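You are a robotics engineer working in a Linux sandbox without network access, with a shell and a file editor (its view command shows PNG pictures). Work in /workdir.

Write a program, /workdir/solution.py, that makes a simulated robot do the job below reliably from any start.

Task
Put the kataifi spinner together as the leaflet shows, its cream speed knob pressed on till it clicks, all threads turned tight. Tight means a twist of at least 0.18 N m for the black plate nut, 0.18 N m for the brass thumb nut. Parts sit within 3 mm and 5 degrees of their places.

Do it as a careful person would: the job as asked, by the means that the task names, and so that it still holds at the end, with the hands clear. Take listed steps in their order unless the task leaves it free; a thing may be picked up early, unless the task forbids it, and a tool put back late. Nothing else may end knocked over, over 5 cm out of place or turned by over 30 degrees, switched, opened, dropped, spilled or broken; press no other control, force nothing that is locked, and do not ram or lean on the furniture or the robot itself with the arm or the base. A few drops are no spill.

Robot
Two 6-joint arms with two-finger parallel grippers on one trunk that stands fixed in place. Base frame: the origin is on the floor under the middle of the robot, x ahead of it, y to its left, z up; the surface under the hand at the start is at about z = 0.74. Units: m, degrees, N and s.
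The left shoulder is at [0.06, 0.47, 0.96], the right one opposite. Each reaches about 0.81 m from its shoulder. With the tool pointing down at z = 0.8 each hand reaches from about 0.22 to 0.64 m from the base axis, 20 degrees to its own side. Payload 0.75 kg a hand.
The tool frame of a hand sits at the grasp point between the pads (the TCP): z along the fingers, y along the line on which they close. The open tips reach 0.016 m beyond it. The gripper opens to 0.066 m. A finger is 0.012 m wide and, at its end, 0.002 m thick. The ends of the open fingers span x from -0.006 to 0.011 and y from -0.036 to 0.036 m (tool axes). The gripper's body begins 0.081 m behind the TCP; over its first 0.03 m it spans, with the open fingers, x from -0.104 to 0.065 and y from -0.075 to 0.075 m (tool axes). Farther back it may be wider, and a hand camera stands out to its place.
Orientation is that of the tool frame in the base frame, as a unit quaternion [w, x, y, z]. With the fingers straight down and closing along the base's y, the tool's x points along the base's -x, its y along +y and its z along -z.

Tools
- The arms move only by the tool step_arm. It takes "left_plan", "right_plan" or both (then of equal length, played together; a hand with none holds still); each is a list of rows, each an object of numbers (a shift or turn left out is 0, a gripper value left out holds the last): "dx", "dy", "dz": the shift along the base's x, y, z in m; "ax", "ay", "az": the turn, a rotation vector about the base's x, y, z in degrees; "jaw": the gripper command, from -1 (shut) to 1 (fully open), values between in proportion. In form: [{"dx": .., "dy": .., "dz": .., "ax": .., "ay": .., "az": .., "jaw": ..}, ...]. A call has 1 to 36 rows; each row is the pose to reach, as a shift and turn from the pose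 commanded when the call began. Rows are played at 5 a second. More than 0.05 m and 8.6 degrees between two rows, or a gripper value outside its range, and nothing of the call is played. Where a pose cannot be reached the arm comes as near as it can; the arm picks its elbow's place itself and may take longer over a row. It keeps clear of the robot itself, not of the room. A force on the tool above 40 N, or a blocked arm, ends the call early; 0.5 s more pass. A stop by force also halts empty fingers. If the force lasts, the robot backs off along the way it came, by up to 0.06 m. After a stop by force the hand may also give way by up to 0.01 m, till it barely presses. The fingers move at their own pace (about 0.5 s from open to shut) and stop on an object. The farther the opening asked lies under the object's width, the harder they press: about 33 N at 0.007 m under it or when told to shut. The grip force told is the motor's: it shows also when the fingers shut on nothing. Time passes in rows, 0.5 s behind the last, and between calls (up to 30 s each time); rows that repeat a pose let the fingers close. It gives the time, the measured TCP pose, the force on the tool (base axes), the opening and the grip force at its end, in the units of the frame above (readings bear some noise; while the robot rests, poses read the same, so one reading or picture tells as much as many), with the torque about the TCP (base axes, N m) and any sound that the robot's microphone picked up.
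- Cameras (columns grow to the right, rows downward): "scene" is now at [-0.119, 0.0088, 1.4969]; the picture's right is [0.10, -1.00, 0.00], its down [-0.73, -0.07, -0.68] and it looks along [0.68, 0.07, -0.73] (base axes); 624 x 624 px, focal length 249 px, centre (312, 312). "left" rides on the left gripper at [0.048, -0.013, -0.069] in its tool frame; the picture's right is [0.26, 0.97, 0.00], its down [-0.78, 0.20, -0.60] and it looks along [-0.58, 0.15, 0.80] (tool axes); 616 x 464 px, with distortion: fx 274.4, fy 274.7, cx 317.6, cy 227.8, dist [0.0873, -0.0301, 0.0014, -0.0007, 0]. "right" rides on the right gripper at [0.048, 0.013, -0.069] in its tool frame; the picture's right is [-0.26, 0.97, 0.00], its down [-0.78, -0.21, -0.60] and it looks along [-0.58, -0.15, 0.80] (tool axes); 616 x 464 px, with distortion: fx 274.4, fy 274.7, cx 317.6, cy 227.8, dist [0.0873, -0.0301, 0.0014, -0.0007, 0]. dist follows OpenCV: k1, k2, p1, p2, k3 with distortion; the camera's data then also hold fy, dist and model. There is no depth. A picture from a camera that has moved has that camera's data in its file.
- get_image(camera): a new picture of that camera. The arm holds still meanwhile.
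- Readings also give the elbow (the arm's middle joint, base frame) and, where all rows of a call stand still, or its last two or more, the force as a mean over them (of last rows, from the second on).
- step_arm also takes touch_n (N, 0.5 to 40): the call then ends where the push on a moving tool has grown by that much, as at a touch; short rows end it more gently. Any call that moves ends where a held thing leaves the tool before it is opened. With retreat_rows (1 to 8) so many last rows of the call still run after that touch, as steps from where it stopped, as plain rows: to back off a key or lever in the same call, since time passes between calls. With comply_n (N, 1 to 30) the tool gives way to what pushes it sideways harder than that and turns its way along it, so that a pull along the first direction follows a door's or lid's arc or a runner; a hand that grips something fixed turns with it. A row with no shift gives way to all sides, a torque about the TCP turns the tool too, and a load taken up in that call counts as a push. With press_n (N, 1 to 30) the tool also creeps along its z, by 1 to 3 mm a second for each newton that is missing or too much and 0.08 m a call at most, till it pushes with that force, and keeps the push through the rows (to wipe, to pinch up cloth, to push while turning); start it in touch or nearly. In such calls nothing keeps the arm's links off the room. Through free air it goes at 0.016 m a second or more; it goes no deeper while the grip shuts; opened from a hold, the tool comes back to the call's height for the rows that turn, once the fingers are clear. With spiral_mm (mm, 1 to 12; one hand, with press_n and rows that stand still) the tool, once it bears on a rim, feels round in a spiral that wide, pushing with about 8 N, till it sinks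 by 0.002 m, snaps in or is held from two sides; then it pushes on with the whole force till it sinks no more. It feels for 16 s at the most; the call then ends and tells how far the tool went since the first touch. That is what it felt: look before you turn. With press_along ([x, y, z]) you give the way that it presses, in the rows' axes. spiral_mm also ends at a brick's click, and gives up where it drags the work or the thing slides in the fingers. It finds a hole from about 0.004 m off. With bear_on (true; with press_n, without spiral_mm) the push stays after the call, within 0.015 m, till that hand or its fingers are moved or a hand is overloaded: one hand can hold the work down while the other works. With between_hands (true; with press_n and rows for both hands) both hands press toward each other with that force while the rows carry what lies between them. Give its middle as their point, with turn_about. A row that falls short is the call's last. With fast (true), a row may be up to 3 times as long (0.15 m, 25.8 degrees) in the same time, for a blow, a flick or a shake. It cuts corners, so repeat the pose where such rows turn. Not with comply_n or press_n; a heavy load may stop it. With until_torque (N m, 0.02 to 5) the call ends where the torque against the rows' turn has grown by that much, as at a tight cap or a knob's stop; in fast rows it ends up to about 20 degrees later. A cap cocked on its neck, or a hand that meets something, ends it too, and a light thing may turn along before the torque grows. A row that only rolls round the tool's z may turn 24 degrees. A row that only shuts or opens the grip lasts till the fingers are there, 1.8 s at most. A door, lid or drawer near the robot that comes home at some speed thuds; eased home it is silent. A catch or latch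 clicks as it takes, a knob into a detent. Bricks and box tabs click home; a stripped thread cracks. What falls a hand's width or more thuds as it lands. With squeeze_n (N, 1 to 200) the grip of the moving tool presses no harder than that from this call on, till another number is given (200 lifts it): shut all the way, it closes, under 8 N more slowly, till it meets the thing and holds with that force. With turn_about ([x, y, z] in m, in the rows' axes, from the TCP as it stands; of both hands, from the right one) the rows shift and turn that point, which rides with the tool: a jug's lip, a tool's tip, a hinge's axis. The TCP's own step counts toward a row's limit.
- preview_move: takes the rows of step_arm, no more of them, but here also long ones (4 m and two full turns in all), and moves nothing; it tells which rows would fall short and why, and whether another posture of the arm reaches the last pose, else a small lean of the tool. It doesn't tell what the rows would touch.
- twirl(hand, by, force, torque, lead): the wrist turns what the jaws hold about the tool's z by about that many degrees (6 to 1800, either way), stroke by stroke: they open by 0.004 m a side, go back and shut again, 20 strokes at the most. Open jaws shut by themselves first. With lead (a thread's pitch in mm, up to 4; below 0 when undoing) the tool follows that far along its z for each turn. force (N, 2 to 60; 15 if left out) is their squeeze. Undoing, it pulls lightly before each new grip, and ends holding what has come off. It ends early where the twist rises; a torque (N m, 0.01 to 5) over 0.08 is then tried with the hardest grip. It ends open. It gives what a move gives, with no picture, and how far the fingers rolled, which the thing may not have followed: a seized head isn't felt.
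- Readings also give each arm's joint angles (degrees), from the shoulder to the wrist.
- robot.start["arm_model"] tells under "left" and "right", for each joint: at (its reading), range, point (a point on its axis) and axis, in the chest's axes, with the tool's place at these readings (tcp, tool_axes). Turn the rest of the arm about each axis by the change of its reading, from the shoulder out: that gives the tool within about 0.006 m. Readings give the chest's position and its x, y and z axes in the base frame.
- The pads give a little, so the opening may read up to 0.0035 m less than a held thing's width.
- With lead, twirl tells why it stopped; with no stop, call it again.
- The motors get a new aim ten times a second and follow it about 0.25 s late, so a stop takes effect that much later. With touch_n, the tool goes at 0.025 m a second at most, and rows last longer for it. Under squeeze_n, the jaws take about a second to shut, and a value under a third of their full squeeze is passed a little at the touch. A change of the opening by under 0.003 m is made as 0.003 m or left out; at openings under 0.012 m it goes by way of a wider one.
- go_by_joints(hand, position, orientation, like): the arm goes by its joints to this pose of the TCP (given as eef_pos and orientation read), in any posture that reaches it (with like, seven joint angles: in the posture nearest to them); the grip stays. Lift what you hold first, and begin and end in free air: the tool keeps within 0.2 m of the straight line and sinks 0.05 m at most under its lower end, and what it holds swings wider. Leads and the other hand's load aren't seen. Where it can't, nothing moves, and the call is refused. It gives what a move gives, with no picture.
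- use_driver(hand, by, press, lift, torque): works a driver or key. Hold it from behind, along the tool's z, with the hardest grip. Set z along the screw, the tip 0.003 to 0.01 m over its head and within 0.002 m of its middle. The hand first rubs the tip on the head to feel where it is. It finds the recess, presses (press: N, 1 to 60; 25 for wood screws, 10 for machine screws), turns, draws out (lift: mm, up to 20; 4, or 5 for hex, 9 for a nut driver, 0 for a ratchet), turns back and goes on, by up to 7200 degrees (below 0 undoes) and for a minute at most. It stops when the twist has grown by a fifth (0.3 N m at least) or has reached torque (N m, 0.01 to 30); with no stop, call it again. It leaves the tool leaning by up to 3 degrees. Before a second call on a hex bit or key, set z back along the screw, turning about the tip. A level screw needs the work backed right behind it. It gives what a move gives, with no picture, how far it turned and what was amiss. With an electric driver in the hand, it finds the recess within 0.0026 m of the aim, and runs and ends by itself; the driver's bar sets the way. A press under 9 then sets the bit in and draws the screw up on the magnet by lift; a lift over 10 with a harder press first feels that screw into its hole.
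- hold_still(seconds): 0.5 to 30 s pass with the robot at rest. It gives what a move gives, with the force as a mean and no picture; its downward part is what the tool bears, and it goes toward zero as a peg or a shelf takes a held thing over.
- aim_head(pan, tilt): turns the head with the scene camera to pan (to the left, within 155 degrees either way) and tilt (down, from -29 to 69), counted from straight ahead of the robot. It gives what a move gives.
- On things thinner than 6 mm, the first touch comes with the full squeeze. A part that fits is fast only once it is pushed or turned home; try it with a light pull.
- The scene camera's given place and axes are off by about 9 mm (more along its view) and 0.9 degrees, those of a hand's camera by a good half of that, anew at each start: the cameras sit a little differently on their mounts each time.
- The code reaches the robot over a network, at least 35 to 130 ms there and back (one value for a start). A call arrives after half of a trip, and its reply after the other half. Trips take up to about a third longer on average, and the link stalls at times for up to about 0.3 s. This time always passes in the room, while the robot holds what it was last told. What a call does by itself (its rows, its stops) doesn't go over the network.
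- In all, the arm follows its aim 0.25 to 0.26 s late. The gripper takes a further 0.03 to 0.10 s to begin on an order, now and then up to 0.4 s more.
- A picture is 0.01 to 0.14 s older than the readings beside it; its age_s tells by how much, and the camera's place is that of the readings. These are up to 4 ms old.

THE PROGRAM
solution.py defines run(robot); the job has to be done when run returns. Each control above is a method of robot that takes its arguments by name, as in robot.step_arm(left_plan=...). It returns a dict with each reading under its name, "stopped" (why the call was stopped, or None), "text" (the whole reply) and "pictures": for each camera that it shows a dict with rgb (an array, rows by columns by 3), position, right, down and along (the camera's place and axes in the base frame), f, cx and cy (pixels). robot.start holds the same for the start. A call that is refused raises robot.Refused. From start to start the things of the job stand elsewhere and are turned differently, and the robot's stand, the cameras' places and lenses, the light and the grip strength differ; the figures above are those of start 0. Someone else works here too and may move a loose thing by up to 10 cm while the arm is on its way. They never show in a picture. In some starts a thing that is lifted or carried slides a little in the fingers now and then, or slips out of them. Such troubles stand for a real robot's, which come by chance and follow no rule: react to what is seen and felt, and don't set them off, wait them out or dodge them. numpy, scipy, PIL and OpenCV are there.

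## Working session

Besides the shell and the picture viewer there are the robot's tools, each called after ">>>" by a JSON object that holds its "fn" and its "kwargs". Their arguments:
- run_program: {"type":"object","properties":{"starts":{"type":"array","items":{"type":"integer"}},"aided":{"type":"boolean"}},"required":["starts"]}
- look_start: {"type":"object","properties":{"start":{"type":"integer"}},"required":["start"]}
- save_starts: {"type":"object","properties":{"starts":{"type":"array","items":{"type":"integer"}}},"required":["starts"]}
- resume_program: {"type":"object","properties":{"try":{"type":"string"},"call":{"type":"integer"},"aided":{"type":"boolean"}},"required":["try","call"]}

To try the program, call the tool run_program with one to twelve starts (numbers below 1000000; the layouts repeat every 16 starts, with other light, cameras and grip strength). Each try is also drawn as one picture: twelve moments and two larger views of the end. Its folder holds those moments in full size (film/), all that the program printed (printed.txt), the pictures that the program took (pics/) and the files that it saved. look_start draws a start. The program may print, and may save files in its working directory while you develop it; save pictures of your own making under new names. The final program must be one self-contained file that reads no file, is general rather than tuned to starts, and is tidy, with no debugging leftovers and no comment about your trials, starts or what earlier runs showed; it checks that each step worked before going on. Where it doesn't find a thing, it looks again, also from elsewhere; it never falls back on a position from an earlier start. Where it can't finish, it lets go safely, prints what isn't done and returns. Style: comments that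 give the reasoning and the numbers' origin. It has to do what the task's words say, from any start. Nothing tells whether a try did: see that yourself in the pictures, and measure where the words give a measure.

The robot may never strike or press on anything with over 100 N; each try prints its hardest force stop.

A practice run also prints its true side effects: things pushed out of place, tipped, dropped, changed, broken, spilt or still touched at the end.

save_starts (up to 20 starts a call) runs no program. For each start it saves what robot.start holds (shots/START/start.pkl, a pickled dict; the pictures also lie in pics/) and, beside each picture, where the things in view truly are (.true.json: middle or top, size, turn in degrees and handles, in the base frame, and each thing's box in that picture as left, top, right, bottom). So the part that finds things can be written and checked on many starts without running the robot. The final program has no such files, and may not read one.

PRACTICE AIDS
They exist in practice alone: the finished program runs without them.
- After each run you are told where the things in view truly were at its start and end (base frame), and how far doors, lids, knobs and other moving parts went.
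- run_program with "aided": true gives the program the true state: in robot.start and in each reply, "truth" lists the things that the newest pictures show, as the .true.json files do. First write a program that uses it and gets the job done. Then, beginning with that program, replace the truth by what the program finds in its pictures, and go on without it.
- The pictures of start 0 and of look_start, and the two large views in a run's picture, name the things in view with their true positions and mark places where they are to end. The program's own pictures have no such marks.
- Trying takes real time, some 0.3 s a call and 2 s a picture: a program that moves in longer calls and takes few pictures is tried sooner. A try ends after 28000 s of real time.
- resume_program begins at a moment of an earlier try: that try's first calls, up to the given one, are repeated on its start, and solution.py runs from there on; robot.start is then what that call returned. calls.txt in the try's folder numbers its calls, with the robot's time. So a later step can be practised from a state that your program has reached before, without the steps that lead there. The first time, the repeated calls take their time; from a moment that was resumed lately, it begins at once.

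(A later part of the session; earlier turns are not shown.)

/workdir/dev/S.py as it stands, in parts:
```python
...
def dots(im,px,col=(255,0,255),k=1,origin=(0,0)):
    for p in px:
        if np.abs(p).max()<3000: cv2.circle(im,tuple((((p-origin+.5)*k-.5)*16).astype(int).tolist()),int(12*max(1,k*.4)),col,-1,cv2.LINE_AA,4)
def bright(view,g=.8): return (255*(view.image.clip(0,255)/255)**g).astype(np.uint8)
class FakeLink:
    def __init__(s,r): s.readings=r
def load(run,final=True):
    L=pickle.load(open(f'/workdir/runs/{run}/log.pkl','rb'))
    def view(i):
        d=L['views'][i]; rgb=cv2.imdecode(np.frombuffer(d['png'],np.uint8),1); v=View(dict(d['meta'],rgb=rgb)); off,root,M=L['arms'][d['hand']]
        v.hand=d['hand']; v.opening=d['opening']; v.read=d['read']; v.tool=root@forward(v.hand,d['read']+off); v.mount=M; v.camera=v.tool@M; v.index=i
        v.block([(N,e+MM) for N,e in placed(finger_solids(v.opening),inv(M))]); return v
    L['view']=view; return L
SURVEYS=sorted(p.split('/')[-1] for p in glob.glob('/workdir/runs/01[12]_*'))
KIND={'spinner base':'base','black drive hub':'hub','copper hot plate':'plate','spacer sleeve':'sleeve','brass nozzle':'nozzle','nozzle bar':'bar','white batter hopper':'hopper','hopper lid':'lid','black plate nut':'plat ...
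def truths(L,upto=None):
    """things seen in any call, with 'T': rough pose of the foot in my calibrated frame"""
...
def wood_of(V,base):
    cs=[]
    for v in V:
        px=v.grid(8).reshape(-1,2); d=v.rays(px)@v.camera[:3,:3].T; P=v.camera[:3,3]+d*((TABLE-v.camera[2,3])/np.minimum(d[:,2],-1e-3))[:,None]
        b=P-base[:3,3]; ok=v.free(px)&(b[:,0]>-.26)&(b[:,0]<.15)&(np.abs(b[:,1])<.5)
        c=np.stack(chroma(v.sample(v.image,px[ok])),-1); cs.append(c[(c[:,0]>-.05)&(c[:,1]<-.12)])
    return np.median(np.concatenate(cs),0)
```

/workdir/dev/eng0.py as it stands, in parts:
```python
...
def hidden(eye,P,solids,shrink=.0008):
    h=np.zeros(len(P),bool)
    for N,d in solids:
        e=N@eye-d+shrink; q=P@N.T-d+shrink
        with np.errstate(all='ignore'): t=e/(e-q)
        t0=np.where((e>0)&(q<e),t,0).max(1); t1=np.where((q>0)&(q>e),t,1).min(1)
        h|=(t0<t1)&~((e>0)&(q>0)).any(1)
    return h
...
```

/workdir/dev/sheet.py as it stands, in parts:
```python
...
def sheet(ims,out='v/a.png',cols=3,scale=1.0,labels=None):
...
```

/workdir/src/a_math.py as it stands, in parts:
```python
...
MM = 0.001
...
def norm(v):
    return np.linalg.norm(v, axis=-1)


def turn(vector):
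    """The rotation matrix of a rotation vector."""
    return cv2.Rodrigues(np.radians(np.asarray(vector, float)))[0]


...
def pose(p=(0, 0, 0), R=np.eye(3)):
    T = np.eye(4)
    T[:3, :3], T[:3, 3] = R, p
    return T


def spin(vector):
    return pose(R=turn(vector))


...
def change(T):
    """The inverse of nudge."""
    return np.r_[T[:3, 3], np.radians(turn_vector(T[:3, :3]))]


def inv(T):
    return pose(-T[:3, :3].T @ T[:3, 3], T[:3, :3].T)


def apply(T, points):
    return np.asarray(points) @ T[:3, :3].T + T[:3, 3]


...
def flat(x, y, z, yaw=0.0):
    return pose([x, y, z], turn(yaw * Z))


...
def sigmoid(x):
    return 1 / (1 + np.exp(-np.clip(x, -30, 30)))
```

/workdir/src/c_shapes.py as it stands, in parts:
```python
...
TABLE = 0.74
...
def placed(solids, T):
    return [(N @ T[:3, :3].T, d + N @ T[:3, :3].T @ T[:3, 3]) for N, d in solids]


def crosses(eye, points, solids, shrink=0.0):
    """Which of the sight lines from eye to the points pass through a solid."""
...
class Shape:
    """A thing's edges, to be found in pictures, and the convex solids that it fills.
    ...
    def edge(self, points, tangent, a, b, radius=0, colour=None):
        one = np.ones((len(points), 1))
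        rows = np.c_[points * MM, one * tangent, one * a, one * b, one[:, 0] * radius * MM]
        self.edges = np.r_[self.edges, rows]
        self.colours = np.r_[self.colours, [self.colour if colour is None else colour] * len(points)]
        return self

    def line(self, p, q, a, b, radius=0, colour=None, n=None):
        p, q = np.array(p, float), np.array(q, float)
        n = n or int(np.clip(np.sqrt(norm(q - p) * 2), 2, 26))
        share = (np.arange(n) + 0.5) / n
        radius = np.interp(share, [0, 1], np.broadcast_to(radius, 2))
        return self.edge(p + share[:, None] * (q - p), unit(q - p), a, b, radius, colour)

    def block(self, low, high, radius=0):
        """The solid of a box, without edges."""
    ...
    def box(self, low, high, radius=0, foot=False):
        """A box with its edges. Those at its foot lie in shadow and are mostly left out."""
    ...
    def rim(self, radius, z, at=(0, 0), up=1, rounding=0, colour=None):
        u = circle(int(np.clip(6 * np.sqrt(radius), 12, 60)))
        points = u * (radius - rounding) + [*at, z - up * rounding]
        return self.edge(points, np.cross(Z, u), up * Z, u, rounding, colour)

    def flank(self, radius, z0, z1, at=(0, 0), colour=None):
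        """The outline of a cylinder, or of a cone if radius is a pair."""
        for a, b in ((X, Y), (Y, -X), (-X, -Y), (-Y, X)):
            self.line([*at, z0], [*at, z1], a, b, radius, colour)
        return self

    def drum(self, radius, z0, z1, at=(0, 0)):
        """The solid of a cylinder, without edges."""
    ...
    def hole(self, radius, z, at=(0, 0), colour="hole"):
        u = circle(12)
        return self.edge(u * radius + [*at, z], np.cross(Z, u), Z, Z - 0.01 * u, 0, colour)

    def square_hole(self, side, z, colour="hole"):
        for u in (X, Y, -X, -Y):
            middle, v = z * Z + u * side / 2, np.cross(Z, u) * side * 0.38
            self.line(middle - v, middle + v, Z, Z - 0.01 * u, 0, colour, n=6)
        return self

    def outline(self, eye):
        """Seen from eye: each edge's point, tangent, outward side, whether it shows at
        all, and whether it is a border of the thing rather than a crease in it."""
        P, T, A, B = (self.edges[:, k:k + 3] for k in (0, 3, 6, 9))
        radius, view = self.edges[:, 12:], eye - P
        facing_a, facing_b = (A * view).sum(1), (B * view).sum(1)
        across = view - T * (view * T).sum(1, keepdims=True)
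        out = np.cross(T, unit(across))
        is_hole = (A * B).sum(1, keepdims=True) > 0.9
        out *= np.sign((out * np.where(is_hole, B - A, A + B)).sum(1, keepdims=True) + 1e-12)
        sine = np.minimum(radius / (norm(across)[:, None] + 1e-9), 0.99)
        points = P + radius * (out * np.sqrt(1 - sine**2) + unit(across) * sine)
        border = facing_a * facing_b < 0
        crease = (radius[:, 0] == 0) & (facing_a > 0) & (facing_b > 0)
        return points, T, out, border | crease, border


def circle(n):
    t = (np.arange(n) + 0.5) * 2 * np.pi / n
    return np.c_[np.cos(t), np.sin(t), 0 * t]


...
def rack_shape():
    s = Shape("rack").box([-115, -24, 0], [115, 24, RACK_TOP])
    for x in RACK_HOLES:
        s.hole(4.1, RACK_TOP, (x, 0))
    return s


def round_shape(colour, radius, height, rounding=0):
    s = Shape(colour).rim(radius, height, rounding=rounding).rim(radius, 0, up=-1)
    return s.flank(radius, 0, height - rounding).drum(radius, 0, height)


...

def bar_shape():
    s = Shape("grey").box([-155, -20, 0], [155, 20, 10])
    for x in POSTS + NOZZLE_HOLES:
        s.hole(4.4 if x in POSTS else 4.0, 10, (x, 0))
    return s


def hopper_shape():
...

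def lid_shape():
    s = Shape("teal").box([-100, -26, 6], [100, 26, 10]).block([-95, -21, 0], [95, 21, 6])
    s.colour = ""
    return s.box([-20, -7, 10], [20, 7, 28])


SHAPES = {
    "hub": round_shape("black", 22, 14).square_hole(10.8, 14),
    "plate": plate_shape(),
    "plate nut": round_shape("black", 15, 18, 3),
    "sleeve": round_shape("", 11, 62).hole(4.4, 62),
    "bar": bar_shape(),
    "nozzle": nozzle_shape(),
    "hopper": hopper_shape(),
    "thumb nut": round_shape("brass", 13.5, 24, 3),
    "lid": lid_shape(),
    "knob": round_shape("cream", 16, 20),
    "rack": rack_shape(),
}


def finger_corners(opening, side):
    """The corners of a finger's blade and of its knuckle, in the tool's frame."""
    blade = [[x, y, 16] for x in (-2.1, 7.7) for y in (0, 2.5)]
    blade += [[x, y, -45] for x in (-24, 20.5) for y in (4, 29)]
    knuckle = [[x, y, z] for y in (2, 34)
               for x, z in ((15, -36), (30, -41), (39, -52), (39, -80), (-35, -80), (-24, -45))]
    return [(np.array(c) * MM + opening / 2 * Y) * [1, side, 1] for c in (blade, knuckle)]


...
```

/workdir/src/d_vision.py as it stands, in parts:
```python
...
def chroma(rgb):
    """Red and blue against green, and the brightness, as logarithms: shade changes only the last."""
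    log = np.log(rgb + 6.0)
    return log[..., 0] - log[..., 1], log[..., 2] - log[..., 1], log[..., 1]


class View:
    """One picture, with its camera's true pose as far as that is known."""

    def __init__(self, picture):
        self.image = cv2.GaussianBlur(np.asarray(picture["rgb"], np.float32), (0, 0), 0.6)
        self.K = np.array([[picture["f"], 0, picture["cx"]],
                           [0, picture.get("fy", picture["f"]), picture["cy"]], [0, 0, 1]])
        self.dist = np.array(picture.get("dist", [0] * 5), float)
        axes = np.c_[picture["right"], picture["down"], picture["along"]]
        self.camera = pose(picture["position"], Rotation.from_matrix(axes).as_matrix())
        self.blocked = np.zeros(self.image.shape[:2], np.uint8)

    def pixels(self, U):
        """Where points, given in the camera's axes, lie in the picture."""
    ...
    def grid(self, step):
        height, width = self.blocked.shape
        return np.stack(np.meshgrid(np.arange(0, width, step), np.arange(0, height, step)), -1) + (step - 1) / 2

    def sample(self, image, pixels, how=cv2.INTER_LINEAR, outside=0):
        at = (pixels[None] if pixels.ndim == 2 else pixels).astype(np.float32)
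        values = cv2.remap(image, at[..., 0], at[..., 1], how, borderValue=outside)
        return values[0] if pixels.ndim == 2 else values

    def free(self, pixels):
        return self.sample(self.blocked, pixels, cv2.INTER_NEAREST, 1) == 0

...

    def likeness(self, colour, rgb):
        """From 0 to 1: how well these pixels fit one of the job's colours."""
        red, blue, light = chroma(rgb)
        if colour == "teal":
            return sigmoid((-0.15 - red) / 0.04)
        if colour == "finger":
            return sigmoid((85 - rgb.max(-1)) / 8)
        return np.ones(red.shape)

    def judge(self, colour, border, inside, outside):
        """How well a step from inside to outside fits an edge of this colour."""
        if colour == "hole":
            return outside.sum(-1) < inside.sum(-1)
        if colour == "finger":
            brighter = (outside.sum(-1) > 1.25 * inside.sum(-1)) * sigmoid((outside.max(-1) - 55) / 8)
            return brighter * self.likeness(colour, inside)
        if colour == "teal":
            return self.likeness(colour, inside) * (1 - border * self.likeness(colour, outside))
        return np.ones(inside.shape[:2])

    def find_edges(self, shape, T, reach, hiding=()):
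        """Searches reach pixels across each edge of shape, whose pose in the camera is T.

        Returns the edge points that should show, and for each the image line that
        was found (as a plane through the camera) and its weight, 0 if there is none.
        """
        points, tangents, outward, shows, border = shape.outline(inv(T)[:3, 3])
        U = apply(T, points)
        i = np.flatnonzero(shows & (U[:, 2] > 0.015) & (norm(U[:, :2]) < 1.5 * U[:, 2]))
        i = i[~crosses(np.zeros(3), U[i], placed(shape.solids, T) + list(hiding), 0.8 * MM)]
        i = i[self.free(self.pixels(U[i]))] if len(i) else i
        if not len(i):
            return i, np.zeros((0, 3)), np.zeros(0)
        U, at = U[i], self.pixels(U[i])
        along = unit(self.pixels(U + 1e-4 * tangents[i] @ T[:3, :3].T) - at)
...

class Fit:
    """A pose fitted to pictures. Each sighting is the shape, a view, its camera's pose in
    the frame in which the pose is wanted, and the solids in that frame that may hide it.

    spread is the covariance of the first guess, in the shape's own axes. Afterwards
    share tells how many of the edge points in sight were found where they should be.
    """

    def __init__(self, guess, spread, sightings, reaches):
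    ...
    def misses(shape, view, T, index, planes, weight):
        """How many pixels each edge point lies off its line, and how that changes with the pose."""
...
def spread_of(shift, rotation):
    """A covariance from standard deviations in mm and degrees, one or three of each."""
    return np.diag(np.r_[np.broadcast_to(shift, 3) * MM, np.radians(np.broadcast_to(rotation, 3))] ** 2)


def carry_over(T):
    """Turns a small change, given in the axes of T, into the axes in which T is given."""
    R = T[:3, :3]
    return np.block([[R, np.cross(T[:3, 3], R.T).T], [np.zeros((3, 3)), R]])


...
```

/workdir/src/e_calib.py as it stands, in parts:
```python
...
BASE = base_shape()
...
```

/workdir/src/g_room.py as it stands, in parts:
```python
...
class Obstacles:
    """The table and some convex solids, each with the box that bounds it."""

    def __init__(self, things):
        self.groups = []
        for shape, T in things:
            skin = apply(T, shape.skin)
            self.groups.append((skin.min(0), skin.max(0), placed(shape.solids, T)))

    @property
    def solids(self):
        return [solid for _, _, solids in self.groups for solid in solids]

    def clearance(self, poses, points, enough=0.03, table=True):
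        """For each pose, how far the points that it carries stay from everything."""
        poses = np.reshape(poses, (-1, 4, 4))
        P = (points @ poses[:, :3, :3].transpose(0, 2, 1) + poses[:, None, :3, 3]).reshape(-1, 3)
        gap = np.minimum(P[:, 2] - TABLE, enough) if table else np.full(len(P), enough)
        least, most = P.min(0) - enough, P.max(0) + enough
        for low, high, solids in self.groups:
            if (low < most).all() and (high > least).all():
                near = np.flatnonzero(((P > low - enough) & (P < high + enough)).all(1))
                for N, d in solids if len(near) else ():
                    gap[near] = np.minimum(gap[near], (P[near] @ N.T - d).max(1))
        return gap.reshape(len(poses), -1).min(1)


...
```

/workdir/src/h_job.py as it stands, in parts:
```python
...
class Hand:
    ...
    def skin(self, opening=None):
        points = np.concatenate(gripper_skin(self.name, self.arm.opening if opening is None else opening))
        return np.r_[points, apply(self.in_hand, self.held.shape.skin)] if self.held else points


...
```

View /workdir/v/a.png

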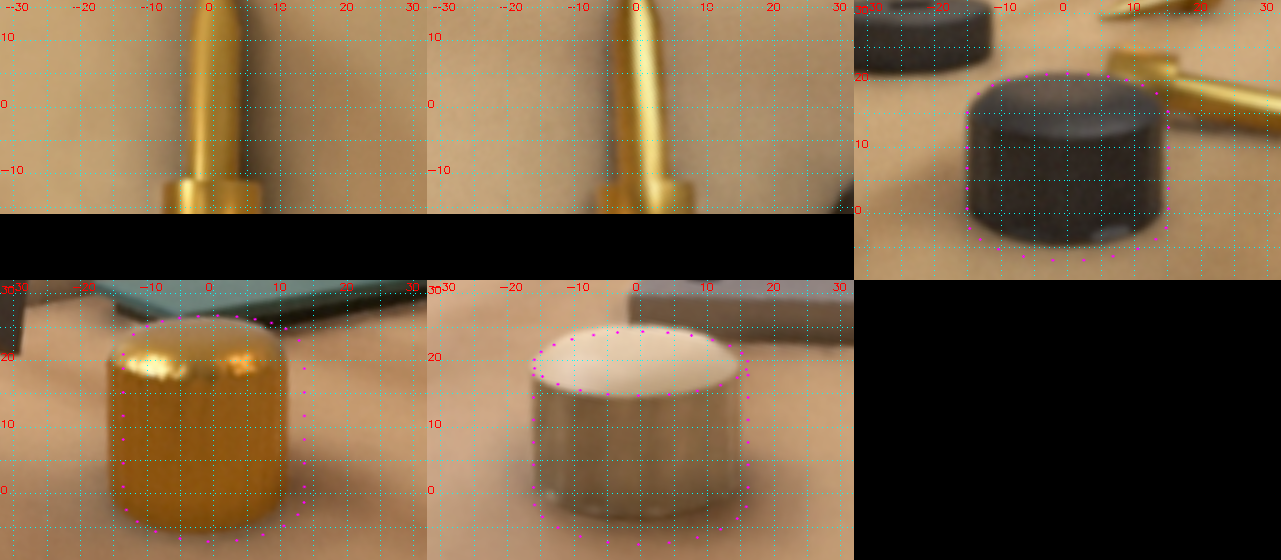

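View /workdir/v/b.png

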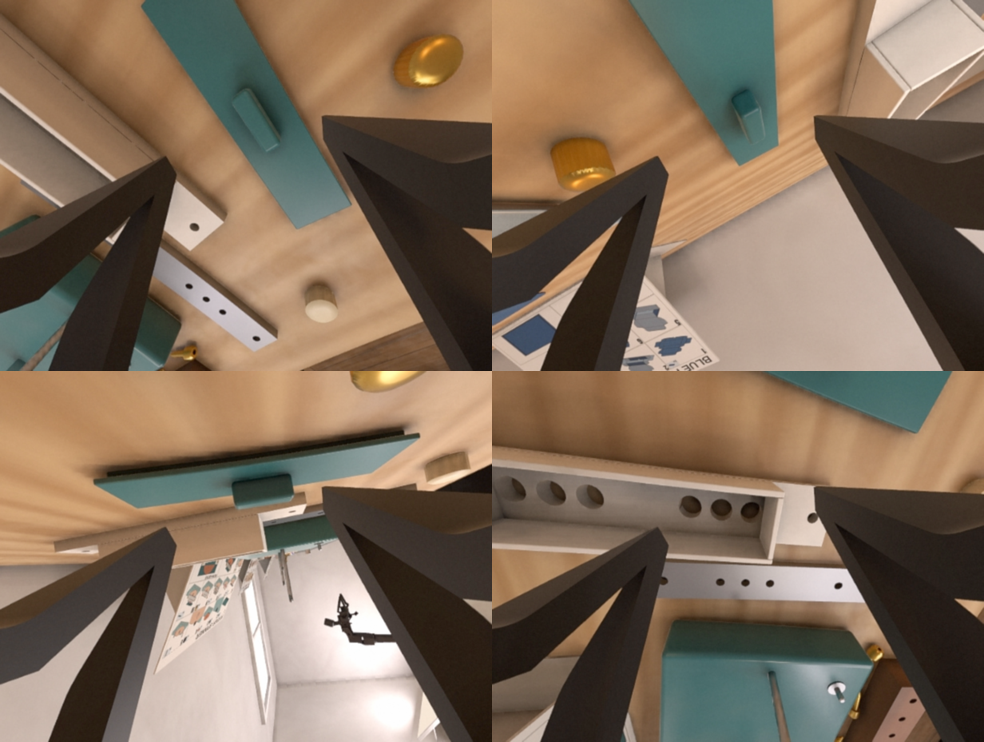

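```bash
cd /workdir && python - <<'E'
s=open('src/d_vision.py').read()
old=s[s.index("    def likeness(self"):s.index("    def find_edges")]
new='''    def likeness(self, colour, rgb):
        """From 0 to 1: how well these pixels fit one of the job's colours."""
        if colour == "finger":
            return sigmoid((85 - rgb.max(-1)) / 8)
        # All is reckoned against the table's wood, which takes out the camera's colour cast.
        red, blue, light = (c - w for c, w in zip(chroma(rgb), self.wood))
        teal = ramp(-red, 0.33, 0.52)
        grey = (1 - teal) * ramp(blue - red, 0.08, 0.33)
        return {
            "": lambda: np.ones(red.shape),
            "teal": lambda: teal,
            "black": lambda: grey * ramp(-light, 0.0, 0.35),
            "steel": lambda: grey * ramp(light, -0.7, -0.35),
            "white": lambda: grey * ramp(light, -0.5, 0.0),
            "cream": lambda: (1 - teal) * ramp(blue - red + light, 0.25, 0.6) * ramp(blue - red, 0.05, 0.18),
            "copper": lambda: ramp(red, 0.18, 0.3) * ramp(blue, -0.5, -0.3),
            "rack": lambda: ramp(red + blue, 0.08, 0.18) * ramp(blue, -0.1, -0.02) * ramp(red, 0, 0.08),
            "brass": lambda: ramp(-blue - 0.3 * np.maximum(red, 0), 0.12, 0.35),
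        }[colour]()

    def judge(self, colour, border, inside, outside):
        """How well a step from inside to outside fits an edge of this colour."""
        if colour == "hole":
            return outside.sum(-1) < inside.sum(-1)
        if colour == "":
            return np.ones(inside.shape[:2])
        within, beyond = self.likeness(colour, inside), self.likeness(colour, outside)
        if colour == "finger":
            return within * (outside.sum(-1) > 1.25 * inside.sum(-1)) * sigmoid((outside.max(-1) - 55) / 8)
        if colour in ("white", "cream", "steel"):  # their upright faces are as dull as the wood
            return np.maximum(within, 0.3) * (1 - 0.7 * border * beyond)
        return within * (1 - border * beyond)

'''
s=s.replace(old,new)
s=s.replace('''        self.blocked = np.zeros(self.image.shape[:2], np.uint8)
''','''        self.blocked = np.zeros(self.image.shape[:2], np.uint8)
        self.wood = wood
''').replace("    def __init__(self, picture):\n        self.image","    def __init__(self, picture, wood=WOOD):\n        self.image")
s=s.replace('''class View:''','''WOOD = np.array([0.28, -0.41, 4.75])  # the table's chroma under a middling light


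def ramp(x, zero, one):
    return np.clip((x - zero) / (one - zero), 0, 1)


class View:''')
open('src/d_vision.py','w').write(s)
s=open('src/c_shapes.py').read()
s=s.replace('Shape("grey")','Shape("steel")')
open('src/c_shapes.py','w').write(s)
s=open('dev/S.py').read()
s=s.replace("    L['view']=view; return L","""    L['wood']={}
    def view2(i):
        v=view(i)
        if v.hand not in L['wood']: L['wood'][v.hand]=wood_of([view(j) for j in range(4,min(20,len(L['views']))) if L['views'][j]['hand']==v.hand],L['base'])
        v.wood=L['wood'][v.hand]; return v
    L['view']=view2; return L""")
s+='''
def param_fit(build,p0,groups,iters=(8,5,3,2,2),vs=.5,free_rot=False):
    """groups: list of (pose guess, [views]); each group has x,y,yaw; each view a shift with prior vs mm"""
    p=np.array(p0,float); n=len(p); G=len(groups); nv=sum(len(g[1]) for g in groups); x=np.r_[p,np.zeros(3*G+3*nv)]
    def poses(x):
        out=[];j=n+3*G
        for g,(T,V) in enumerate(groups):
            a=x[n+3*g:n+3*g+3]; T=pose(T[:3,3]+[a[0]*MM,a[1]*MM,0],turn(a[2]*Z)@T[:3,:3])
            for v in V: out.append((v,inv(v.camera)@pose(x[j:j+3]*MM)@T)); j+=3
        return out
    for reach in iters:
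        sh=build(*x[:n]); F=[v.find_edges(sh,T,reach) for v,T in poses(x)]; ne=len(sh.edges)
        def res(y):
            sh=build(*y[:n]); assert len(sh.edges)==ne
            r=[Fit.misses(sh,v,T,*f)[0]*np.sqrt(f[2])/.4 for (v,T),f in zip(poses(y),F)]
            return np.concatenate(r+[y[n+3*G:]/vs*2,y[n:n+3*G]/20,(y[:n]-p)/2])
        s=least_squares(res,x,loss='cauchy',f_scale=max(1,reach/2),diff_step=None,max_nfev=25); x=s.x
    cov=np.linalg.inv(s.jac.T@s.jac); print('params',x[:n].round(2),'+-',np.sqrt(np.diag(cov))[:n].round(2),'med res px',(np.median(np.abs(s.fun))*.4).round(2))
    return build(*x[:n]),poses(x)
def overlay(v,shape,T,half,n=200,centre=None):
    p=apply(T,shape.skin.mean(0) if centre is None else centre); c=v.pixels(p); r=half*v.K[0,0]/p[2]; g=np.linspace(-r,r,n)
    im=v.sample(bright(v),np.stack(np.meshgrid(c[0]+g,c[1]+g),-1),cv2.INTER_CUBIC).copy()
    i,planes,w=v.find_edges(shape,T,2); px=v.pixels(apply(T,shape.outline(inv(T)[:3,3])[0][i])); px=(px-c+r)/(2*r)*(n-1)
    dots(im,px[w>0],(255,0,255)); dots(im,px[w==0],(0,255,255)); return im
'''
open('dev/S.py','w').write(s)
E
cd dev; cat > t.py <<'E'
from S import *
G={}
for r in ('013_start20','013_start28'):
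    L=load(r); N={}
    for i,k,p,yaw,tilt in L['notes']:
        if (r[-2:],i) in (('20',25),('20',32),('28',28)): continue
        N.setdefault(k,[p,yaw,[]])[2].append(L['view'](i))
    for k,(p,yaw,V) in N.items():
        T=flat(*p[:2],TABLE,yaw)
        if k=='nozzle': T=T@spin(-90*Z)@pose([-.0238,0,.0022])@spin(82*Y)
        if k=='hopper' and r[-2:]=='28': T=T@pose([.083,.02,0])
        f=Fit(T,spread_of(5,[.01,.01,2]) if k!='nozzle' else spread_of([.3,5,5],[3,.01,.01]),[(SHAPES[k],v,v.camera,()) for v in V],(20,12,8,5,3)); T=f.pose.copy()
        if k!='nozzle': T[2,3]=TABLE
        G.setdefault(k,[]).append((T,V))
def rnd(colour,r0):
    def b(r,h,top,foot):
        s=Shape(colour); u=circle(24)
        s.edge(u*(r-top)+[0,0,h-top],np.cross(Z,u),Z,u,top); s.edge(u*(r-foot)+[0,0,foot],np.cross(Z,u),-Z,u,foot)
        for a,c in ((X,Y),(Y,-X),(-X,-Y),(-Y,X)): s.line([0,0,foot],[0,0,h-top],a,c,r,n=6)
        return s.drum(r0-1,1,h-3)
    return b
def noz(rh,h0,top,rs,z1,rt,z0):
    s=Shape('brass'); u=circle(16)
    s.edge(u*(rh-top)+[0,0,48-top],np.cross(Z,u),Z,u,top); s.edge(u*rh+[0,0,h0],np.cross(Z,u),-Z,u,0)
    for a,c in ((X,Y),(Y,-X),(-X,-Y),(-Y,X)):
        s.line([0,0,h0],[0,0,48-top],a,c,rh,n=6); s.line([0,0,z1],[0,0,h0-1],a,c,rs,n=8); s.line([0,0,0],[0,0,z1],a,c,(rt,rs),n=6)
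    s.edge(u[::2]*.5+[0,0,z0+.7],np.cross(Z,u[::2]),-Z,u[::2],.7)
    return s.drum(6.5,35,47).drum(3.2,12,35)
def lid(L,W,z0,z1,l,w,hl,hw,hr):
    s=Shape('teal')
    for sx in(-1,1):
        for z,up in((z0,-Z),(z1,Z)):
            s.line([-L+2,sx*W,z],[L-2,sx*W,z],up,sx*Y,n=20); s.line([sx*L,-W+2,z],[sx*L,W-2,z],up,sx*X,n=8)
        for sy in(-1,1): s.line([sx*l,sy*w,0],[sx*l,sy*w,4],sx*X,sy*Y,n=3,colour='')
        s.line([-hl+hr,sx*(hw-hr),28-hr],[hl-hr,sx*(hw-hr),28-hr],Z,sx*Y,hr,n=10,colour=''); s.line([sx*(hl-hr),-hw+hr,28-hr],[sx*(hl-hr),hw-hr,28-hr],Z,sx*X,hr,n=4,colour='')
        for sy in(-1,1): s.line([sx*(hl-hr),sy*(hw-hr),13],[sx*(hl-hr),sy*(hw-hr),28-hr],sx*X,sy*Y,hr,n=4,colour='')
    return s.block([-100,-26,z0],[100,26,z1]).block([-18,-5,10],[18,5,27])
def slv(r,h,rh):
    s=Shape(''); u=circle(24); s.edge(u*r+[0,0,h],np.cross(Z,u),Z,u); s.hole(rh,h)
    for a,c in ((X,Y),(Y,-X),(-X,-Y),(-Y,X)): s.line([0,0,20],[0,0,h],a,c,r,n=10)
    return s.drum(11,0,h)
ims=[]
for k,b,p0,half in (('plate nut',rnd('black',15),(15,18,3,1.5),.026),('thumb nut',rnd('brass',13.5),(13.5,24,4,1.5),.026),('knob',rnd('cream',16),(15.8,20,.5,1.5),.026),('nozzle',noz,(7,35,2,3.7,12,1.2,0),.03),('sleeve',slv,(11,62,4.4),.045),('lid',lid,(100,26,6,10,95,21,20,6,2),.06)):
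    print(k,end=' '); sh,P=param_fit(b,p0,G[k])
    ims+=[overlay(v,sh,T,half) for v,T in P[-3:]]
sheet(ims,cols=6)
E
python t.py
```

```text
plate nut params [14.75 17.68  4.36  2.06] +- [0.06 0.32 0.59 0.49] med res px 0.08
thumb nut params [13.3  22.99  3.66  2.1 ] +- [0.04 0.3  0.54 0.36] med res px 0.13
knob params [15.69 19.96  4.39  2.22] +- [0.06 0.27 0.57 0.43] med res px 0.13
nozzle params [ 7.14 34.25  3.72  3.77 11.99  1.14  0.08] +- [0.04 0.14 0.47 0.04 2.   0.08 0.15] med res px 0.15
sleeve params [10.9  63.18  4.49] +- [0.04 0.24 0.08] med res px 0.19
lid params [100.26  25.87   6.35   9.96  93.93  23.    21.19   7.13   1.67] +- [0.17 0.04 0.23 0.13 0.72 1.   0.15 0.11 0.48] med res px 0.15
```

View /workdir/v/a.png

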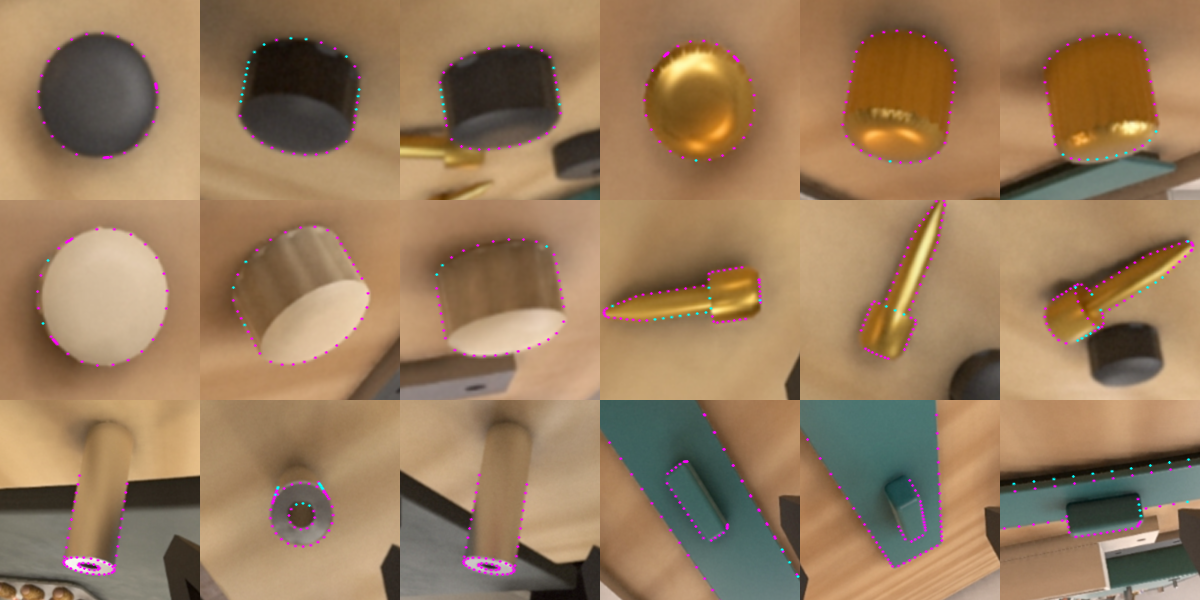

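```bash
cd /workdir && python - <<'E'
s=open('src/c_shapes.py').read()
old=s[s.index("def round_shape("):s.index("def bar_shape")]
new='''def round_shape(colour, radius, height, top=0, foot=0):
    """A cylinder whose upper and lower rims are rounded by top and foot."""
    s = Shape(colour).rim(radius, height, rounding=top).rim(radius, 0, up=-1, rounding=foot)
    return s.flank(radius, foot, height - top).drum(radius, 0, height)


def plate_shape():
    s = round_shape("copper", 105, 6).square_hole(10.8, 22)
    return s.rim(15.3, 22, colour="").flank(15.3, 8, 22, colour="").drum(15.3, 6, 22)


def sleeve_shape():
    return Shape().rim(11, 62, colour="steel").hole(4.45, 62).flank(10.9, 5, 62).drum(11, 0, 62)


def nozzle_shape():
    s = Shape("brass").rim(7.1, 48, rounding=3.5).rim(7.1, 34.2, up=-1).flank(7.1, 34.2, 44.5)
    s.flank(3.75, 12, 33).flank((1.15, 3.75), 0, 12).rim(1.2, 0, up=-1, rounding=0.7)
    return s.drum(7, 34, 48).drum(3.7, 9, 34).drum(2, 0, 9)


'''
s=s.replace(old,new)
old=s[s.index("def lid_shape("):s.index("def finger_corners")]
new='''def lid_shape():
    s = Shape("teal").box([-100, -26, 6.3], [100, 26, 10]).block([-95, -21, 0], [95, 21, 6])
    s.colour = ""
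    return s.box([-21, -7, 10], [21, 7, 28], 2)


SHAPES = {
    "rack": rack_shape(),
    "hub": round_shape("black", 22, 14).square_hole(10.8, 14, ""),
    "plate": plate_shape(),
    "plate nut": round_shape("black", 14.8, 17.7, 4.3, 2),
    "sleeve": sleeve_shape(),
    "bar": bar_shape(),
    "nozzle": nozzle_shape(),
    "hopper": hopper_shape(),
    "thumb nut": round_shape("brass", 13.3, 23.2, 3.8, 2.1),
    "lid": lid_shape(),
    "knob": round_shape("cream", 15.7, 20, 4.3, 2.2),
}


'''
s=s.replace(old,new)
s=s.replace('''    def outline(self, eye):''','''    @property
    def middle(self):
        return (self.skin.min(0) + self.skin.max(0)) / 2

    def outline(self, eye):''')
open('src/c_shapes.py','w').write(s)
s=open('src/d_vision.py').read()
s=s.replace('''lambda: grey * ramp(-light, 0.0, 0.35),''','''lambda: np.maximum(grey * ramp(-light, 0.0, 0.35), ramp(-light, 0.9, 1.2)),''')
s=s.replace('''class Fit:''','''def wood_in(views):
    """The chroma of the table's top, which fills most of what these views show of its plane."""
    samples = []
    for view in views:
        pixels = view.grid(8).reshape(-1, 2)
        rays = view.rays(pixels) @ view.camera[:3, :3].T
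        x = view.camera[0, 3] + rays[:, 0] * (TABLE - view.camera[2, 3]) / np.minimum(rays[:, 2], -1e-3)
        pixels = pixels[view.free(pixels) & (x > 0.26) & (x < 0.68)]
        samples.append(np.stack(chroma(view.sample(view.image, pixels)), -1))
    samples = np.concatenate(samples)
    return np.median(samples[(samples[:, 0] > -0.05) & (samples[:, 1] < -0.12)], 0)


class Fit:''')
open('src/d_vision.py','w').write(s)
s=open('src/g_room.py').read()
open('src/g_room.py','w').write(s)
E
cat > src/f_parts.py <<'E'


# ----------------------------------------------------------------------------
# Finding the parts. Pictures are laid over one another as a plan of the table,
# in which a part's colour and outline suggest places; its edges then confirm them.
# ----------------------------------------------------------------------------

CELL = 2.5 * MM
LYING_NOZZLE = pose([-0.024, 0, 0.0022], turn(82 * Y))  # it rests on its tip and its head's rim

# For each kind: the colour and the height (mm) of what shows from above, its pose at
# rest, and the turns (degrees) at which that looks different.
RESTS = {
    "rack": [("rack", 38, np.eye(4), range(0, 180, 3))],
    "plate": [("copper", 6, np.eye(4), [0])],
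    "hopper": [("white", 30, np.eye(4), range(0, 180, 3))],
    "bar": [("steel", 10, np.eye(4), range(0, 180, 3))],
    "lid": [("teal", 10, np.eye(4), range(0, 180, 4))],
    "hub": [("black", 12, np.eye(4), [0])],
    "plate nut": [("black", 13, np.eye(4), [0])],
    "knob": [("cream", 18, np.eye(4), [0])],
    "sleeve": [("steel", 62, np.eye(4), [0])],
    "thumb nut": [("brass", 14, np.eye(4), [0])],
    "nozzle": [("brass", 6, LYING_NOZZLE, range(0, 360, 12))],
}
COUNTS = {"sleeve": 2, "thumb nut": 2, "nozzle": 6}


class Part:
    def __init__(self, kind, T):
        self.kind, self.shape, self.pose = kind, SHAPES[kind], T
        self.fitted = False

    @property
    def middle(self):
        return apply(self.pose, self.shape.middle)

    @property
    def solids(self):
        return placed(self.shape.solids, self.pose)


def resting_spread(part, shift, rotation):
    """A part's covariance from deviations along and about the room's axes."""
    carry = carry_over(inv(part.pose) @ pose(part.middle))
    return carry @ spread_of(shift, rotation) @ carry.T


def plan_view(views, colour, xs, ys, z):
    """How like this colour each cell at height z is, and whether any view shows it."""
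    cells = np.stack(np.meshgrid(xs, ys, [z], indexing="ij"), -1)[:, :, 0]
    total, weights = np.zeros((2, len(xs), len(ys)), np.float32)
    for view in views:
        U = apply(inv(view.camera), cells)
        pixels, distance = view.pixels(U), norm(U)
        # Near and steep views count most: they are the sharpest and the least often hidden.
        weight = (max(view.camera[2, 3] - z, 0) / distance) ** 4 / distance**2 * view.free(pixels)
        weight *= norm(U[..., :2]) < 1.5 * U[..., 2]
        total += weight * view.likeness(colour, view.sample(view.image, pixels))
        weights += weight
    return total / (weights + 1e-6), (weights > 0.2).astype(np.float32)


def suggestions(kind, views, low, high, floor):
    """Where a part of this kind may rest on a surface at height floor, with a score each."""
    xs, ys = (np.arange(a, b, CELL) for a, b in zip(low, high))
    found = []
    for colour, level, rest, yaws in RESTS[kind]:
        likeness, seen = plan_view(views, colour, xs, ys, floor + level * MM)
        n = int(norm(apply(rest, SHAPES[kind].skin)[:, :2]).max() / CELL) + 5
        below = np.stack(np.meshgrid(*[np.arange(-n, n + 1) * CELL] * 2, [-0.01], indexing="ij"), -1)
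        outline = crosses(50 * Z, below.reshape(-1, 3), placed(SHAPES[kind].solids, rest))
        outline = outline.reshape(2 * n + 1, -1).astype(np.float32)
        best, best_yaw = np.zeros((2, *seen.shape))
        for yaw in yaws:
            inside = cv2.warpAffine(outline, cv2.getRotationMatrix2D((n, n), yaw, 1), outline.shape)
            around = cv2.dilate(inside, cv2.getStructuringElement(cv2.MORPH_ELLIPSE, (7, 7))) - inside
            # What is out of sight counts for a third, so that a part can be half hidden.
            means = [cv2.filter2D(likeness * seen + 0.33 * (1 - seen), -1, k / k.sum()) for k in (inside, around)]
            score = means[0] - means[1]
            best_yaw, best = np.where(score > best, yaw, best_yaw), np.maximum(score, best)
        for _ in range(2 * COUNTS.get(kind, 1) + 3):
            i, j = np.unravel_index(best.argmax(), best.shape)
            if best[i, j] > 0.15:
                found.append((best[i, j], Part(kind, flat(xs[i], ys[j], floor, best_yaw[i, j]) @ rest)))
            best[max(i - 7, 0):i + 8, max(j - 7, 0):j + 8] = 0
    return found


def fit_part(part, views, hiding, shift=4, rotation=5, most=3):
    """Fits a resting part to the views that show it best; None if none shows it."""
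    def worth(view):
        points = apply(part.pose, part.shape.edges[::3, :3])
        U = apply(inv(view.camera), points + 0.002 * Z)
        shown = view.free(view.pixels(U)) & (U[:, 2] > 0.02) & ~crosses(view.camera[:3, 3], points, hiding, 2 * MM)
        ray = view.camera[:3, 3] - part.middle
        return shown.mean() ** 2 * ray[2] / norm(ray) ** 2

    ranked = sorted(((worth(view), view) for view in views), key=lambda pair: -pair[0])[:most]
    views = [view for value, view in ranked if value > max(0.35 * ranked[0][0], 0.1)]
    if not views:
        return None
    pixel = norm(views[0].camera[:3, 3] - part.middle) / views[0].K[0, 0]
    reach = np.clip(2 * shift * MM / pixel, 4, 30)
    reaches = np.geomspace(reach, 2, 3 + int(reach / 6)).round()
    spread = resting_spread(part, [shift, shift, 1.2], [0.3, 0.3, rotation])
    return Fit(part.pose, spread, [(part.shape, view, view.camera, hiding) for view in views], reaches)


def overlap(a, b):
    """Whether two parts would have to share their room."""
    return any(((apply(p.pose, np.r_[p.shape.skin, [p.shape.middle]]) @ N.T - d).max(1) < -2 * MM).any()
               for p, q in ((a, b), (b, a)) for N, d in q.solids)


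def find_parts(kind, count, views, known, low, high, floor=TABLE):
    """Up to count parts of a kind that the views show, other than the known ones."""
    hiding = [solid for part in known for solid in part.solids]
    scored = []
    for score, part in suggestions(kind, views, low, high, floor):
        if any(overlap(part, other) for other in known):
            continue
        trials = [part]
        if kind == "nozzle":  # its two ends are alike in the coarse plan
            trials.append(Part(kind, pose(part.middle) @ spin(180 * Z) @ pose(-part.middle) @ part.pose))
        fits = [fit for fit in (fit_part(trial, views, hiding) for trial in trials) if fit]
        if fits:
            fit = max(fits, key=lambda f: f.share)
            part.pose, part.score = fit.pose, (score, fit.share)
            scored.append((score * fit.share, part))
    found = []
    for score, part in sorted(scored, key=lambda pair: -pair[0]):
        if score > 0.0 and len(found) < count and not any(overlap(part, other) for other in found):
            found.append(part)
    return found
E
cd dev; cat > t.py <<'E'
from S import *
SHAPES['base']=BASE
for r in SURVEYS[int(sys.argv[1])::2]:
    L=load(r); t=truths(L); V=[L['view'](i) for i in range(4,min(len(L['views']),21 if r!='011_start0' else 20))]
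    b=L['base'][:2,3]; known=[Part('base',L['base'])]; out=[]; t0=time.time()
    for k in RESTS:
        n=COUNTS.get(k,1); F=find_parts(k,n+1,V,known,b-[.29,.66],b+[.3,.66]); known+=F[:n]
        def err(p):
            e=[norm((o['p']-p.middle)[:2]) for o in t if o['kind']==k]; return min(e)*1000 if e else -1
        out.append(k[:2]+k[-1]+' '+' '.join(('|' if j==n else '')+f'{p.score[0]*100:.0f}/{p.score[1]*100:.0f}'+(f'!{err(p):.0f}' if err(p)>9 and j<n else '') for j,p in enumerate(F)))
    print(r[9:],'; '.join(out),f'{time.time()-t0:.0f}s',flush=True)
E
export OMP_NUM_THREADS=1 OPENBLAS_NUM_THREADS=1; (python t.py 0 > /tmp/o0 2>&1 &  python t.py 1 > /tmp/o1 2>&1; wait); cat /tmp/o0 /tmp/o1
```

```text
0 rak 69/90; ple 91/81; hor 44/30!351 |47/19; bar 67/95 |55/16; lid 83/95 |67/54; hub 79/81 |48/23; plt 79/100 |34/14; knb 88/68 |53/26; sle 75/86 74/87 |48/24; tht 78/87 62/98 |57/54; noe 71/79 71/70 68/72 68/65 75/57 69/56 |50/43 10s
5 rak 63/80; ple 83/84; hor 37/26!307 |37/20; bar 68/84; lid 89/75 |60/44; hub 86/74 |51/25; plt 81/67 |33/30; knb 85/52 |55/35; sle 71/82 75/71 |44/45; tht 84/68 69/76!89 |56/46; noe 66/82 64/74 65/67 67/64 70/60 60/68 11s
18 rak 61/76; ple 83/64; hor 37/38!13 |40/17; bar 81/94; lid 88/100 |70/53; hub 75/58 |49/21; plt 79/88 |41/35; knb 85/46 |43/67; sle 74/75 75/72 |50/30; tht 76/90 62/42 |48/50; noe 67/86 65/75 67/65 72/54 65/59 62/55 |42/39 9s
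20 rak 64/87; ple 88/79; hor 53/20!121 |40/20; bar ; lid 88/86 |70/45; hub 79/66 |43/26; plt 78/100 |51/28; knb 88/56 |48/26; sle 73/82 60/98 |47/37; tht 68/83 67/35!13 |49/41; noe 67/80 75/64 71/64 63/62 62/63 59/62 |39/15 10s
23 rak 68/90; ple 88/89; hor 37/81 |43/18; bar 59/93 |52/20; lid 85/99 |56/45; hub 83/83 |44/30; plt 80/94 |43/9; knb 88/78 |48/17; sle 74/97 66/81 |46/33; tht 68/81 73/71 |56/50; noe 69/76 63/80 77/65 68/72 58/80 56/74 |45/47 10s
25 rak 69/89; ple 86/85; hor 35/88 |43/19; bar 62/97 |50/15; lid 86/77 |68/50; hub 67/75 |48/24; plt 77/100 |36/12; knb 88/81 |44/26; sle 67/83 71/77 |41/37; tht 68/85 62/91 |57/42; noe 77/77 72/83 57/76 62/68 64/63 51/63 |48/39 10s
28 rak 57/51; ple 82/64; hor 44/15!382 |37/17; bar 62/71; lid 86/54 |69/27; hub 73/46 |41/41; plt 78/63 |45/32; knb 77/42!9 |42/23; sle 65/71!12 43/24!1091 |42/21; tht 56/88 71/60 |41/12; noe 66/59 62/59 59/47 69/35 45/52 40/44!531 10s
31 rak 68/89; ple 90/87; hor 42/70 |38/17; bar 71/99; lid 87/88 |67/55; hub 74/82 |54/25; plt 75/100 |43/19; knb 92/75 |60/7; sle 69/90 74/71 |45/15; tht 80/81!214 70/90 |44/58; noe 80/75 76/75 77/69 71/75 68/78 63/59 |39/37 10s
10 rak 71/90; ple 88/87; hor 43/22!406 |39/20; bar 76/83; lid 87/83 |68/49; hub 78/90 |46/23; plt 81/100 |55/10; knb 87/71 |57/29; sle 69/94 77/82 |46/37; tht 71/67 36/42!156 |44/17; noe 72/75 57/84 74/64 56/55 71/41 47/61 10s
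17 rak 59/84; ple 87/88; hor 45/33!260 |45/22; bar 65/69; lid 84/79 |67/39; hub 80/86 |41/44; plt 78/100 |42/19; knb 83/81 |48/50; sle 74/95 67/96 |45/35; tht 59/83!66 56/78 |48/54; noe 64/76 71/63 58/61 54/55 50/49 41/55!512 |43/43 11s
19 rak 69/68; ple 83/73; hor 35/29!428 |41/20; bar 64/97 |50/18; lid 85/87 |67/48; hub 80/75 |39/36; plt 68/87 |37/27; knb 87/76 |43/42; sle 66/90 69/85 |47/40; tht 70/92!170 64/96 |43/58; noe 64/80 69/72 56/79 66/66 64/63 49/59 |38/36 9s
22 rak 54/75; ple 87/70; hor 36/33!325 |39/16; bar 76/98; lid 76/91 |65/46; hub 78/64 |41/35; plt 81/65 |39/10; knb 88/73 |39/41; sle 73/76 75/70 |47/43; tht 73/82 55/99 |48/58; noe 73/79 77/70 69/64 70/52 60/58 59/56 |42/33 10s
24 rak 51/48; ple 76/38; hor 41/24!304 |44/21; bar 75/97; lid 87/91 |70/62; hub 64/44!11 |43/26; plt 56/41!10 |33/17; knb 88/81 |40/27; sle 68/51 57/54!10 |46/37; tht 64/84 56/95 |48/54; noe 66/76 55/42 47/47!693 46/42 42/33 35/18!674 10s
27 rak 64/69; ple 83/73 |49/9; hor 35/31!14 |42/17; bar 72/89; lid 80/72 |65/41; hub 79/63 |46/38; plt 82/100 |39/14; knb 85/78 |39/20; sle 77/87 65/85 |47/27; tht 72/72 64/56 |47/42; noe 77/48 73/50 60/60 70/51 66/50 52/50 |39/41 10s
29 rak 55/53; ple 73/66; hor 43/39!10 |44/21; bar 66/79; lid 88/89 |63/51; hub 76/46 |43/22; plt 79/81 |41/27; knb 80/74 |54/18; sle 73/74 76/62 |43/29; tht 70/98 80/68!55 |49/38; noe 71/51 58/60 59/54 56/53 59/41 58/39 |41/42 11s
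```

```bash
cd /workdir/dev && cat > t.py <<'E'
from S import *
class A: pass
for r in SURVEYS:
    L=load(r); t=truths(L); V=[L['view'](i) for i in range(4,min(len(L['views']),21 if r!='011_start0' else 20))]
    out=[]
    for v in V:
        f=Fit(L['base'],spread_of(8,2),[(BASE,v,v.camera,())],(12,8,5,3,2))
        if f.count>40:
            d=change(inv(L['base'])@f.pose); out.append(f'{v.hand[0]}{norm(d[:3])*1000:.1f}/{np.degrees(norm(d[3:])):.1f}')
    o=[o for o in t if o['kind']=='plate'][0]; pl=[]
    for v in V:
        f=Fit(o['T'],spread_of(10,.2),[(SHAPES['plate'],v,v.camera,())],(20,12,8,5,3,2))
        if f.count>55: pl.append(((f.pose[:3,3]-o['T'][:3,3])*1000).round().astype(int).tolist())
    print(r[9:],' '.join(out),'| plate',str(pl).replace(' ',''))
E
python t.py
```

```text
0 l4.9/1.6 l0.6/0.2 l0.1/0.1 l0.1/0.1 l0.3/0.2 l0.4/0.1 r1.2/0.3 r0.7/0.1 r2.9/0.5 r3.1/1.4 r0.2/0.2 r0.9/0.1 | plate [[0,2,0],[-1,2,1],[-2,0,1],[-2,1,0],[0,4,-1],[-1,4,-1]]
10 l5.1/1.2 l0.2/0.1 l0.7/0.3 l0.2/0.1 l0.4/0.2 l0.6/0.1 r0.3/0.0 r0.2/0.1 r0.1/0.0 r4.0/0.8 r0.5/0.5 | plate [[1,1,-1],[-1,0,0],[0,0,0],[2,4,-2],[1,1,-2]]
5 l5.2/1.4 l0.3/0.2 l0.4/0.1 l7.4/0.5 l0.6/0.9 l10.2/2.0 r0.1/0.1 r1.1/0.2 r0.5/0.2 r1.7/0.8 r2.7/2.2 r0.2/0.3 | plate [[1,1,0],[1,1,-1],[2,0,2],[2,0,2],[3,3,-1],[3,2,-2]]
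17 l4.4/1.2 l0.2/0.1 l0.2/0.2 l1.1/0.1 l0.7/0.1 l1.0/0.4 r0.5/0.2 r0.9/0.3 r0.3/0.1 r0.5/0.1 r0.3/0.5 | plate [[1,3,-1],[2,1,0],[0,1,1],[0,1,1],[2,5,-2],[2,3,0]]
18 l6.5/1.5 l0.7/0.1 l0.3/0.2 l0.7/0.3 l0.4/0.2 l1.7/0.3 r0.6/0.2 r0.3/0.1 r6.3/1.1 r0.3/0.1 r0.6/0.2 | plate [[1,0,0],[2,2,-2],[-2,-1,0],[-1,2,1],[3,3,-1],[1,1,0]]
19 l6.2/1.5 l5.0/0.7 l0.3/0.3 l0.4/0.2 l0.5/0.3 r0.6/0.2 r0.7/0.2 r0.3/0.1 r0.3/0.4 r0.2/0.3 | plate [[0,2,-2],[2,0,-5],[1,2,0],[-1,2,0]]
20 l5.5/1.4 l0.4/0.2 l0.2/0.1 l0.5/0.2 l0.3/0.1 l0.3/0.0 r0.3/0.0 r0.1/0.2 r1.8/0.4 r1.4/0.8 r0.5/0.2 | plate [[-2,1,0],[0,2,-1],[-4,0,-1],[-4,-1,-6],[-2,4,-2]]
22 l1.2/0.4 l2.8/1.6 l0.6/0.1 l0.5/0.1 l4.1/0.6 r4.9/1.7 r4.6/1.8 r0.2/0.1 r0.2/0.1 r0.3/0.2 | plate [[-2,1,1],[-5,2,1],[1,4,-3],[-1,1,-1]]
23 l2.0/0.4 l0.9/0.2 l0.5/0.1 l0.1/0.3 l7.5/0.6 r0.8/0.1 r0.4/0.2 r0.6/0.1 r0.2/0.1 r1.0/0.6 | plate [[2,0,0],[4,1,0],[1,0,1],[1,0,1],[3,3,-2],[1,2,-1]]
24 l4.2/2.3 l2.8/0.9 l3.5/1.6 l2.3/0.4 l2.3/1.2 l6.8/0.9 r0.5/0.3 r0.3/0.1 r0.4/0.3 r2.2/1.1 r0.7/0.3 r1.3/0.8 | plate [[-2,3,5],[5,3,1],[0,-1,7],[-9,-4,0],[-8,4,1],[6,5,-3],[3,3,-1]]
25 l5.7/1.6 l0.3/0.1 l0.5/0.2 l0.3/0.2 l0.7/0.3 l0.7/0.2 r1.0/0.4 r0.9/0.2 r0.4/0.2 r2.9/1.7 r1.7/0.6 r3.3/2.3 | plate [[4,2,-2],[4,3,-2],[1,7,-5],[4,1,2],[3,0,-4],[1,3,2]]
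27 l6.2/1.4 l0.1/0.3 l1.2/0.4 l0.6/0.1 l6.2/2.2 r1.1/0.7 r1.3/0.3 r0.5/0.3 r2.6/1.5 r1.2/0.8 r1.0/0.4 | plate [[7,3,-2],[5,1,-2],[5,1,-6],[2,4,-2]]
28 l3.2/0.4 l1.6/1.7 l3.7/0.5 l3.1/1.1 l2.0/1.6 r3.1/0.7 r3.0/0.8 r0.4/0.2 r3.1/1.6 r1.4/0.7 r2.9/0.2 | plate [[10,2,-3],[7,4,-3]]
29 l2.6/1.1 l6.1/0.9 l9.2/0.7 l7.5/1.3 l6.9/0.7 l2.6/1.0 r0.2/0.1 r0.4/0.1 r0.2/0.1 r0.3/0.1 r0.4/0.1 r0.5/0.3 | plate [[-1,2,0],[2,5,-2],[0,6,5],[4,4,-2]]
31 l6.3/1.2 l0.5/0.1 l0.4/0.3 l0.6/0.2 l0.3/0.4 r0.1/0.1 r0.3/0.1 r0.3/0.1 r3.2/2.5 r0.3/0.2 | plate [[2,0,0],[4,2,-1],[1,-1,0],[1,0,0],[5,4,-2]]
```

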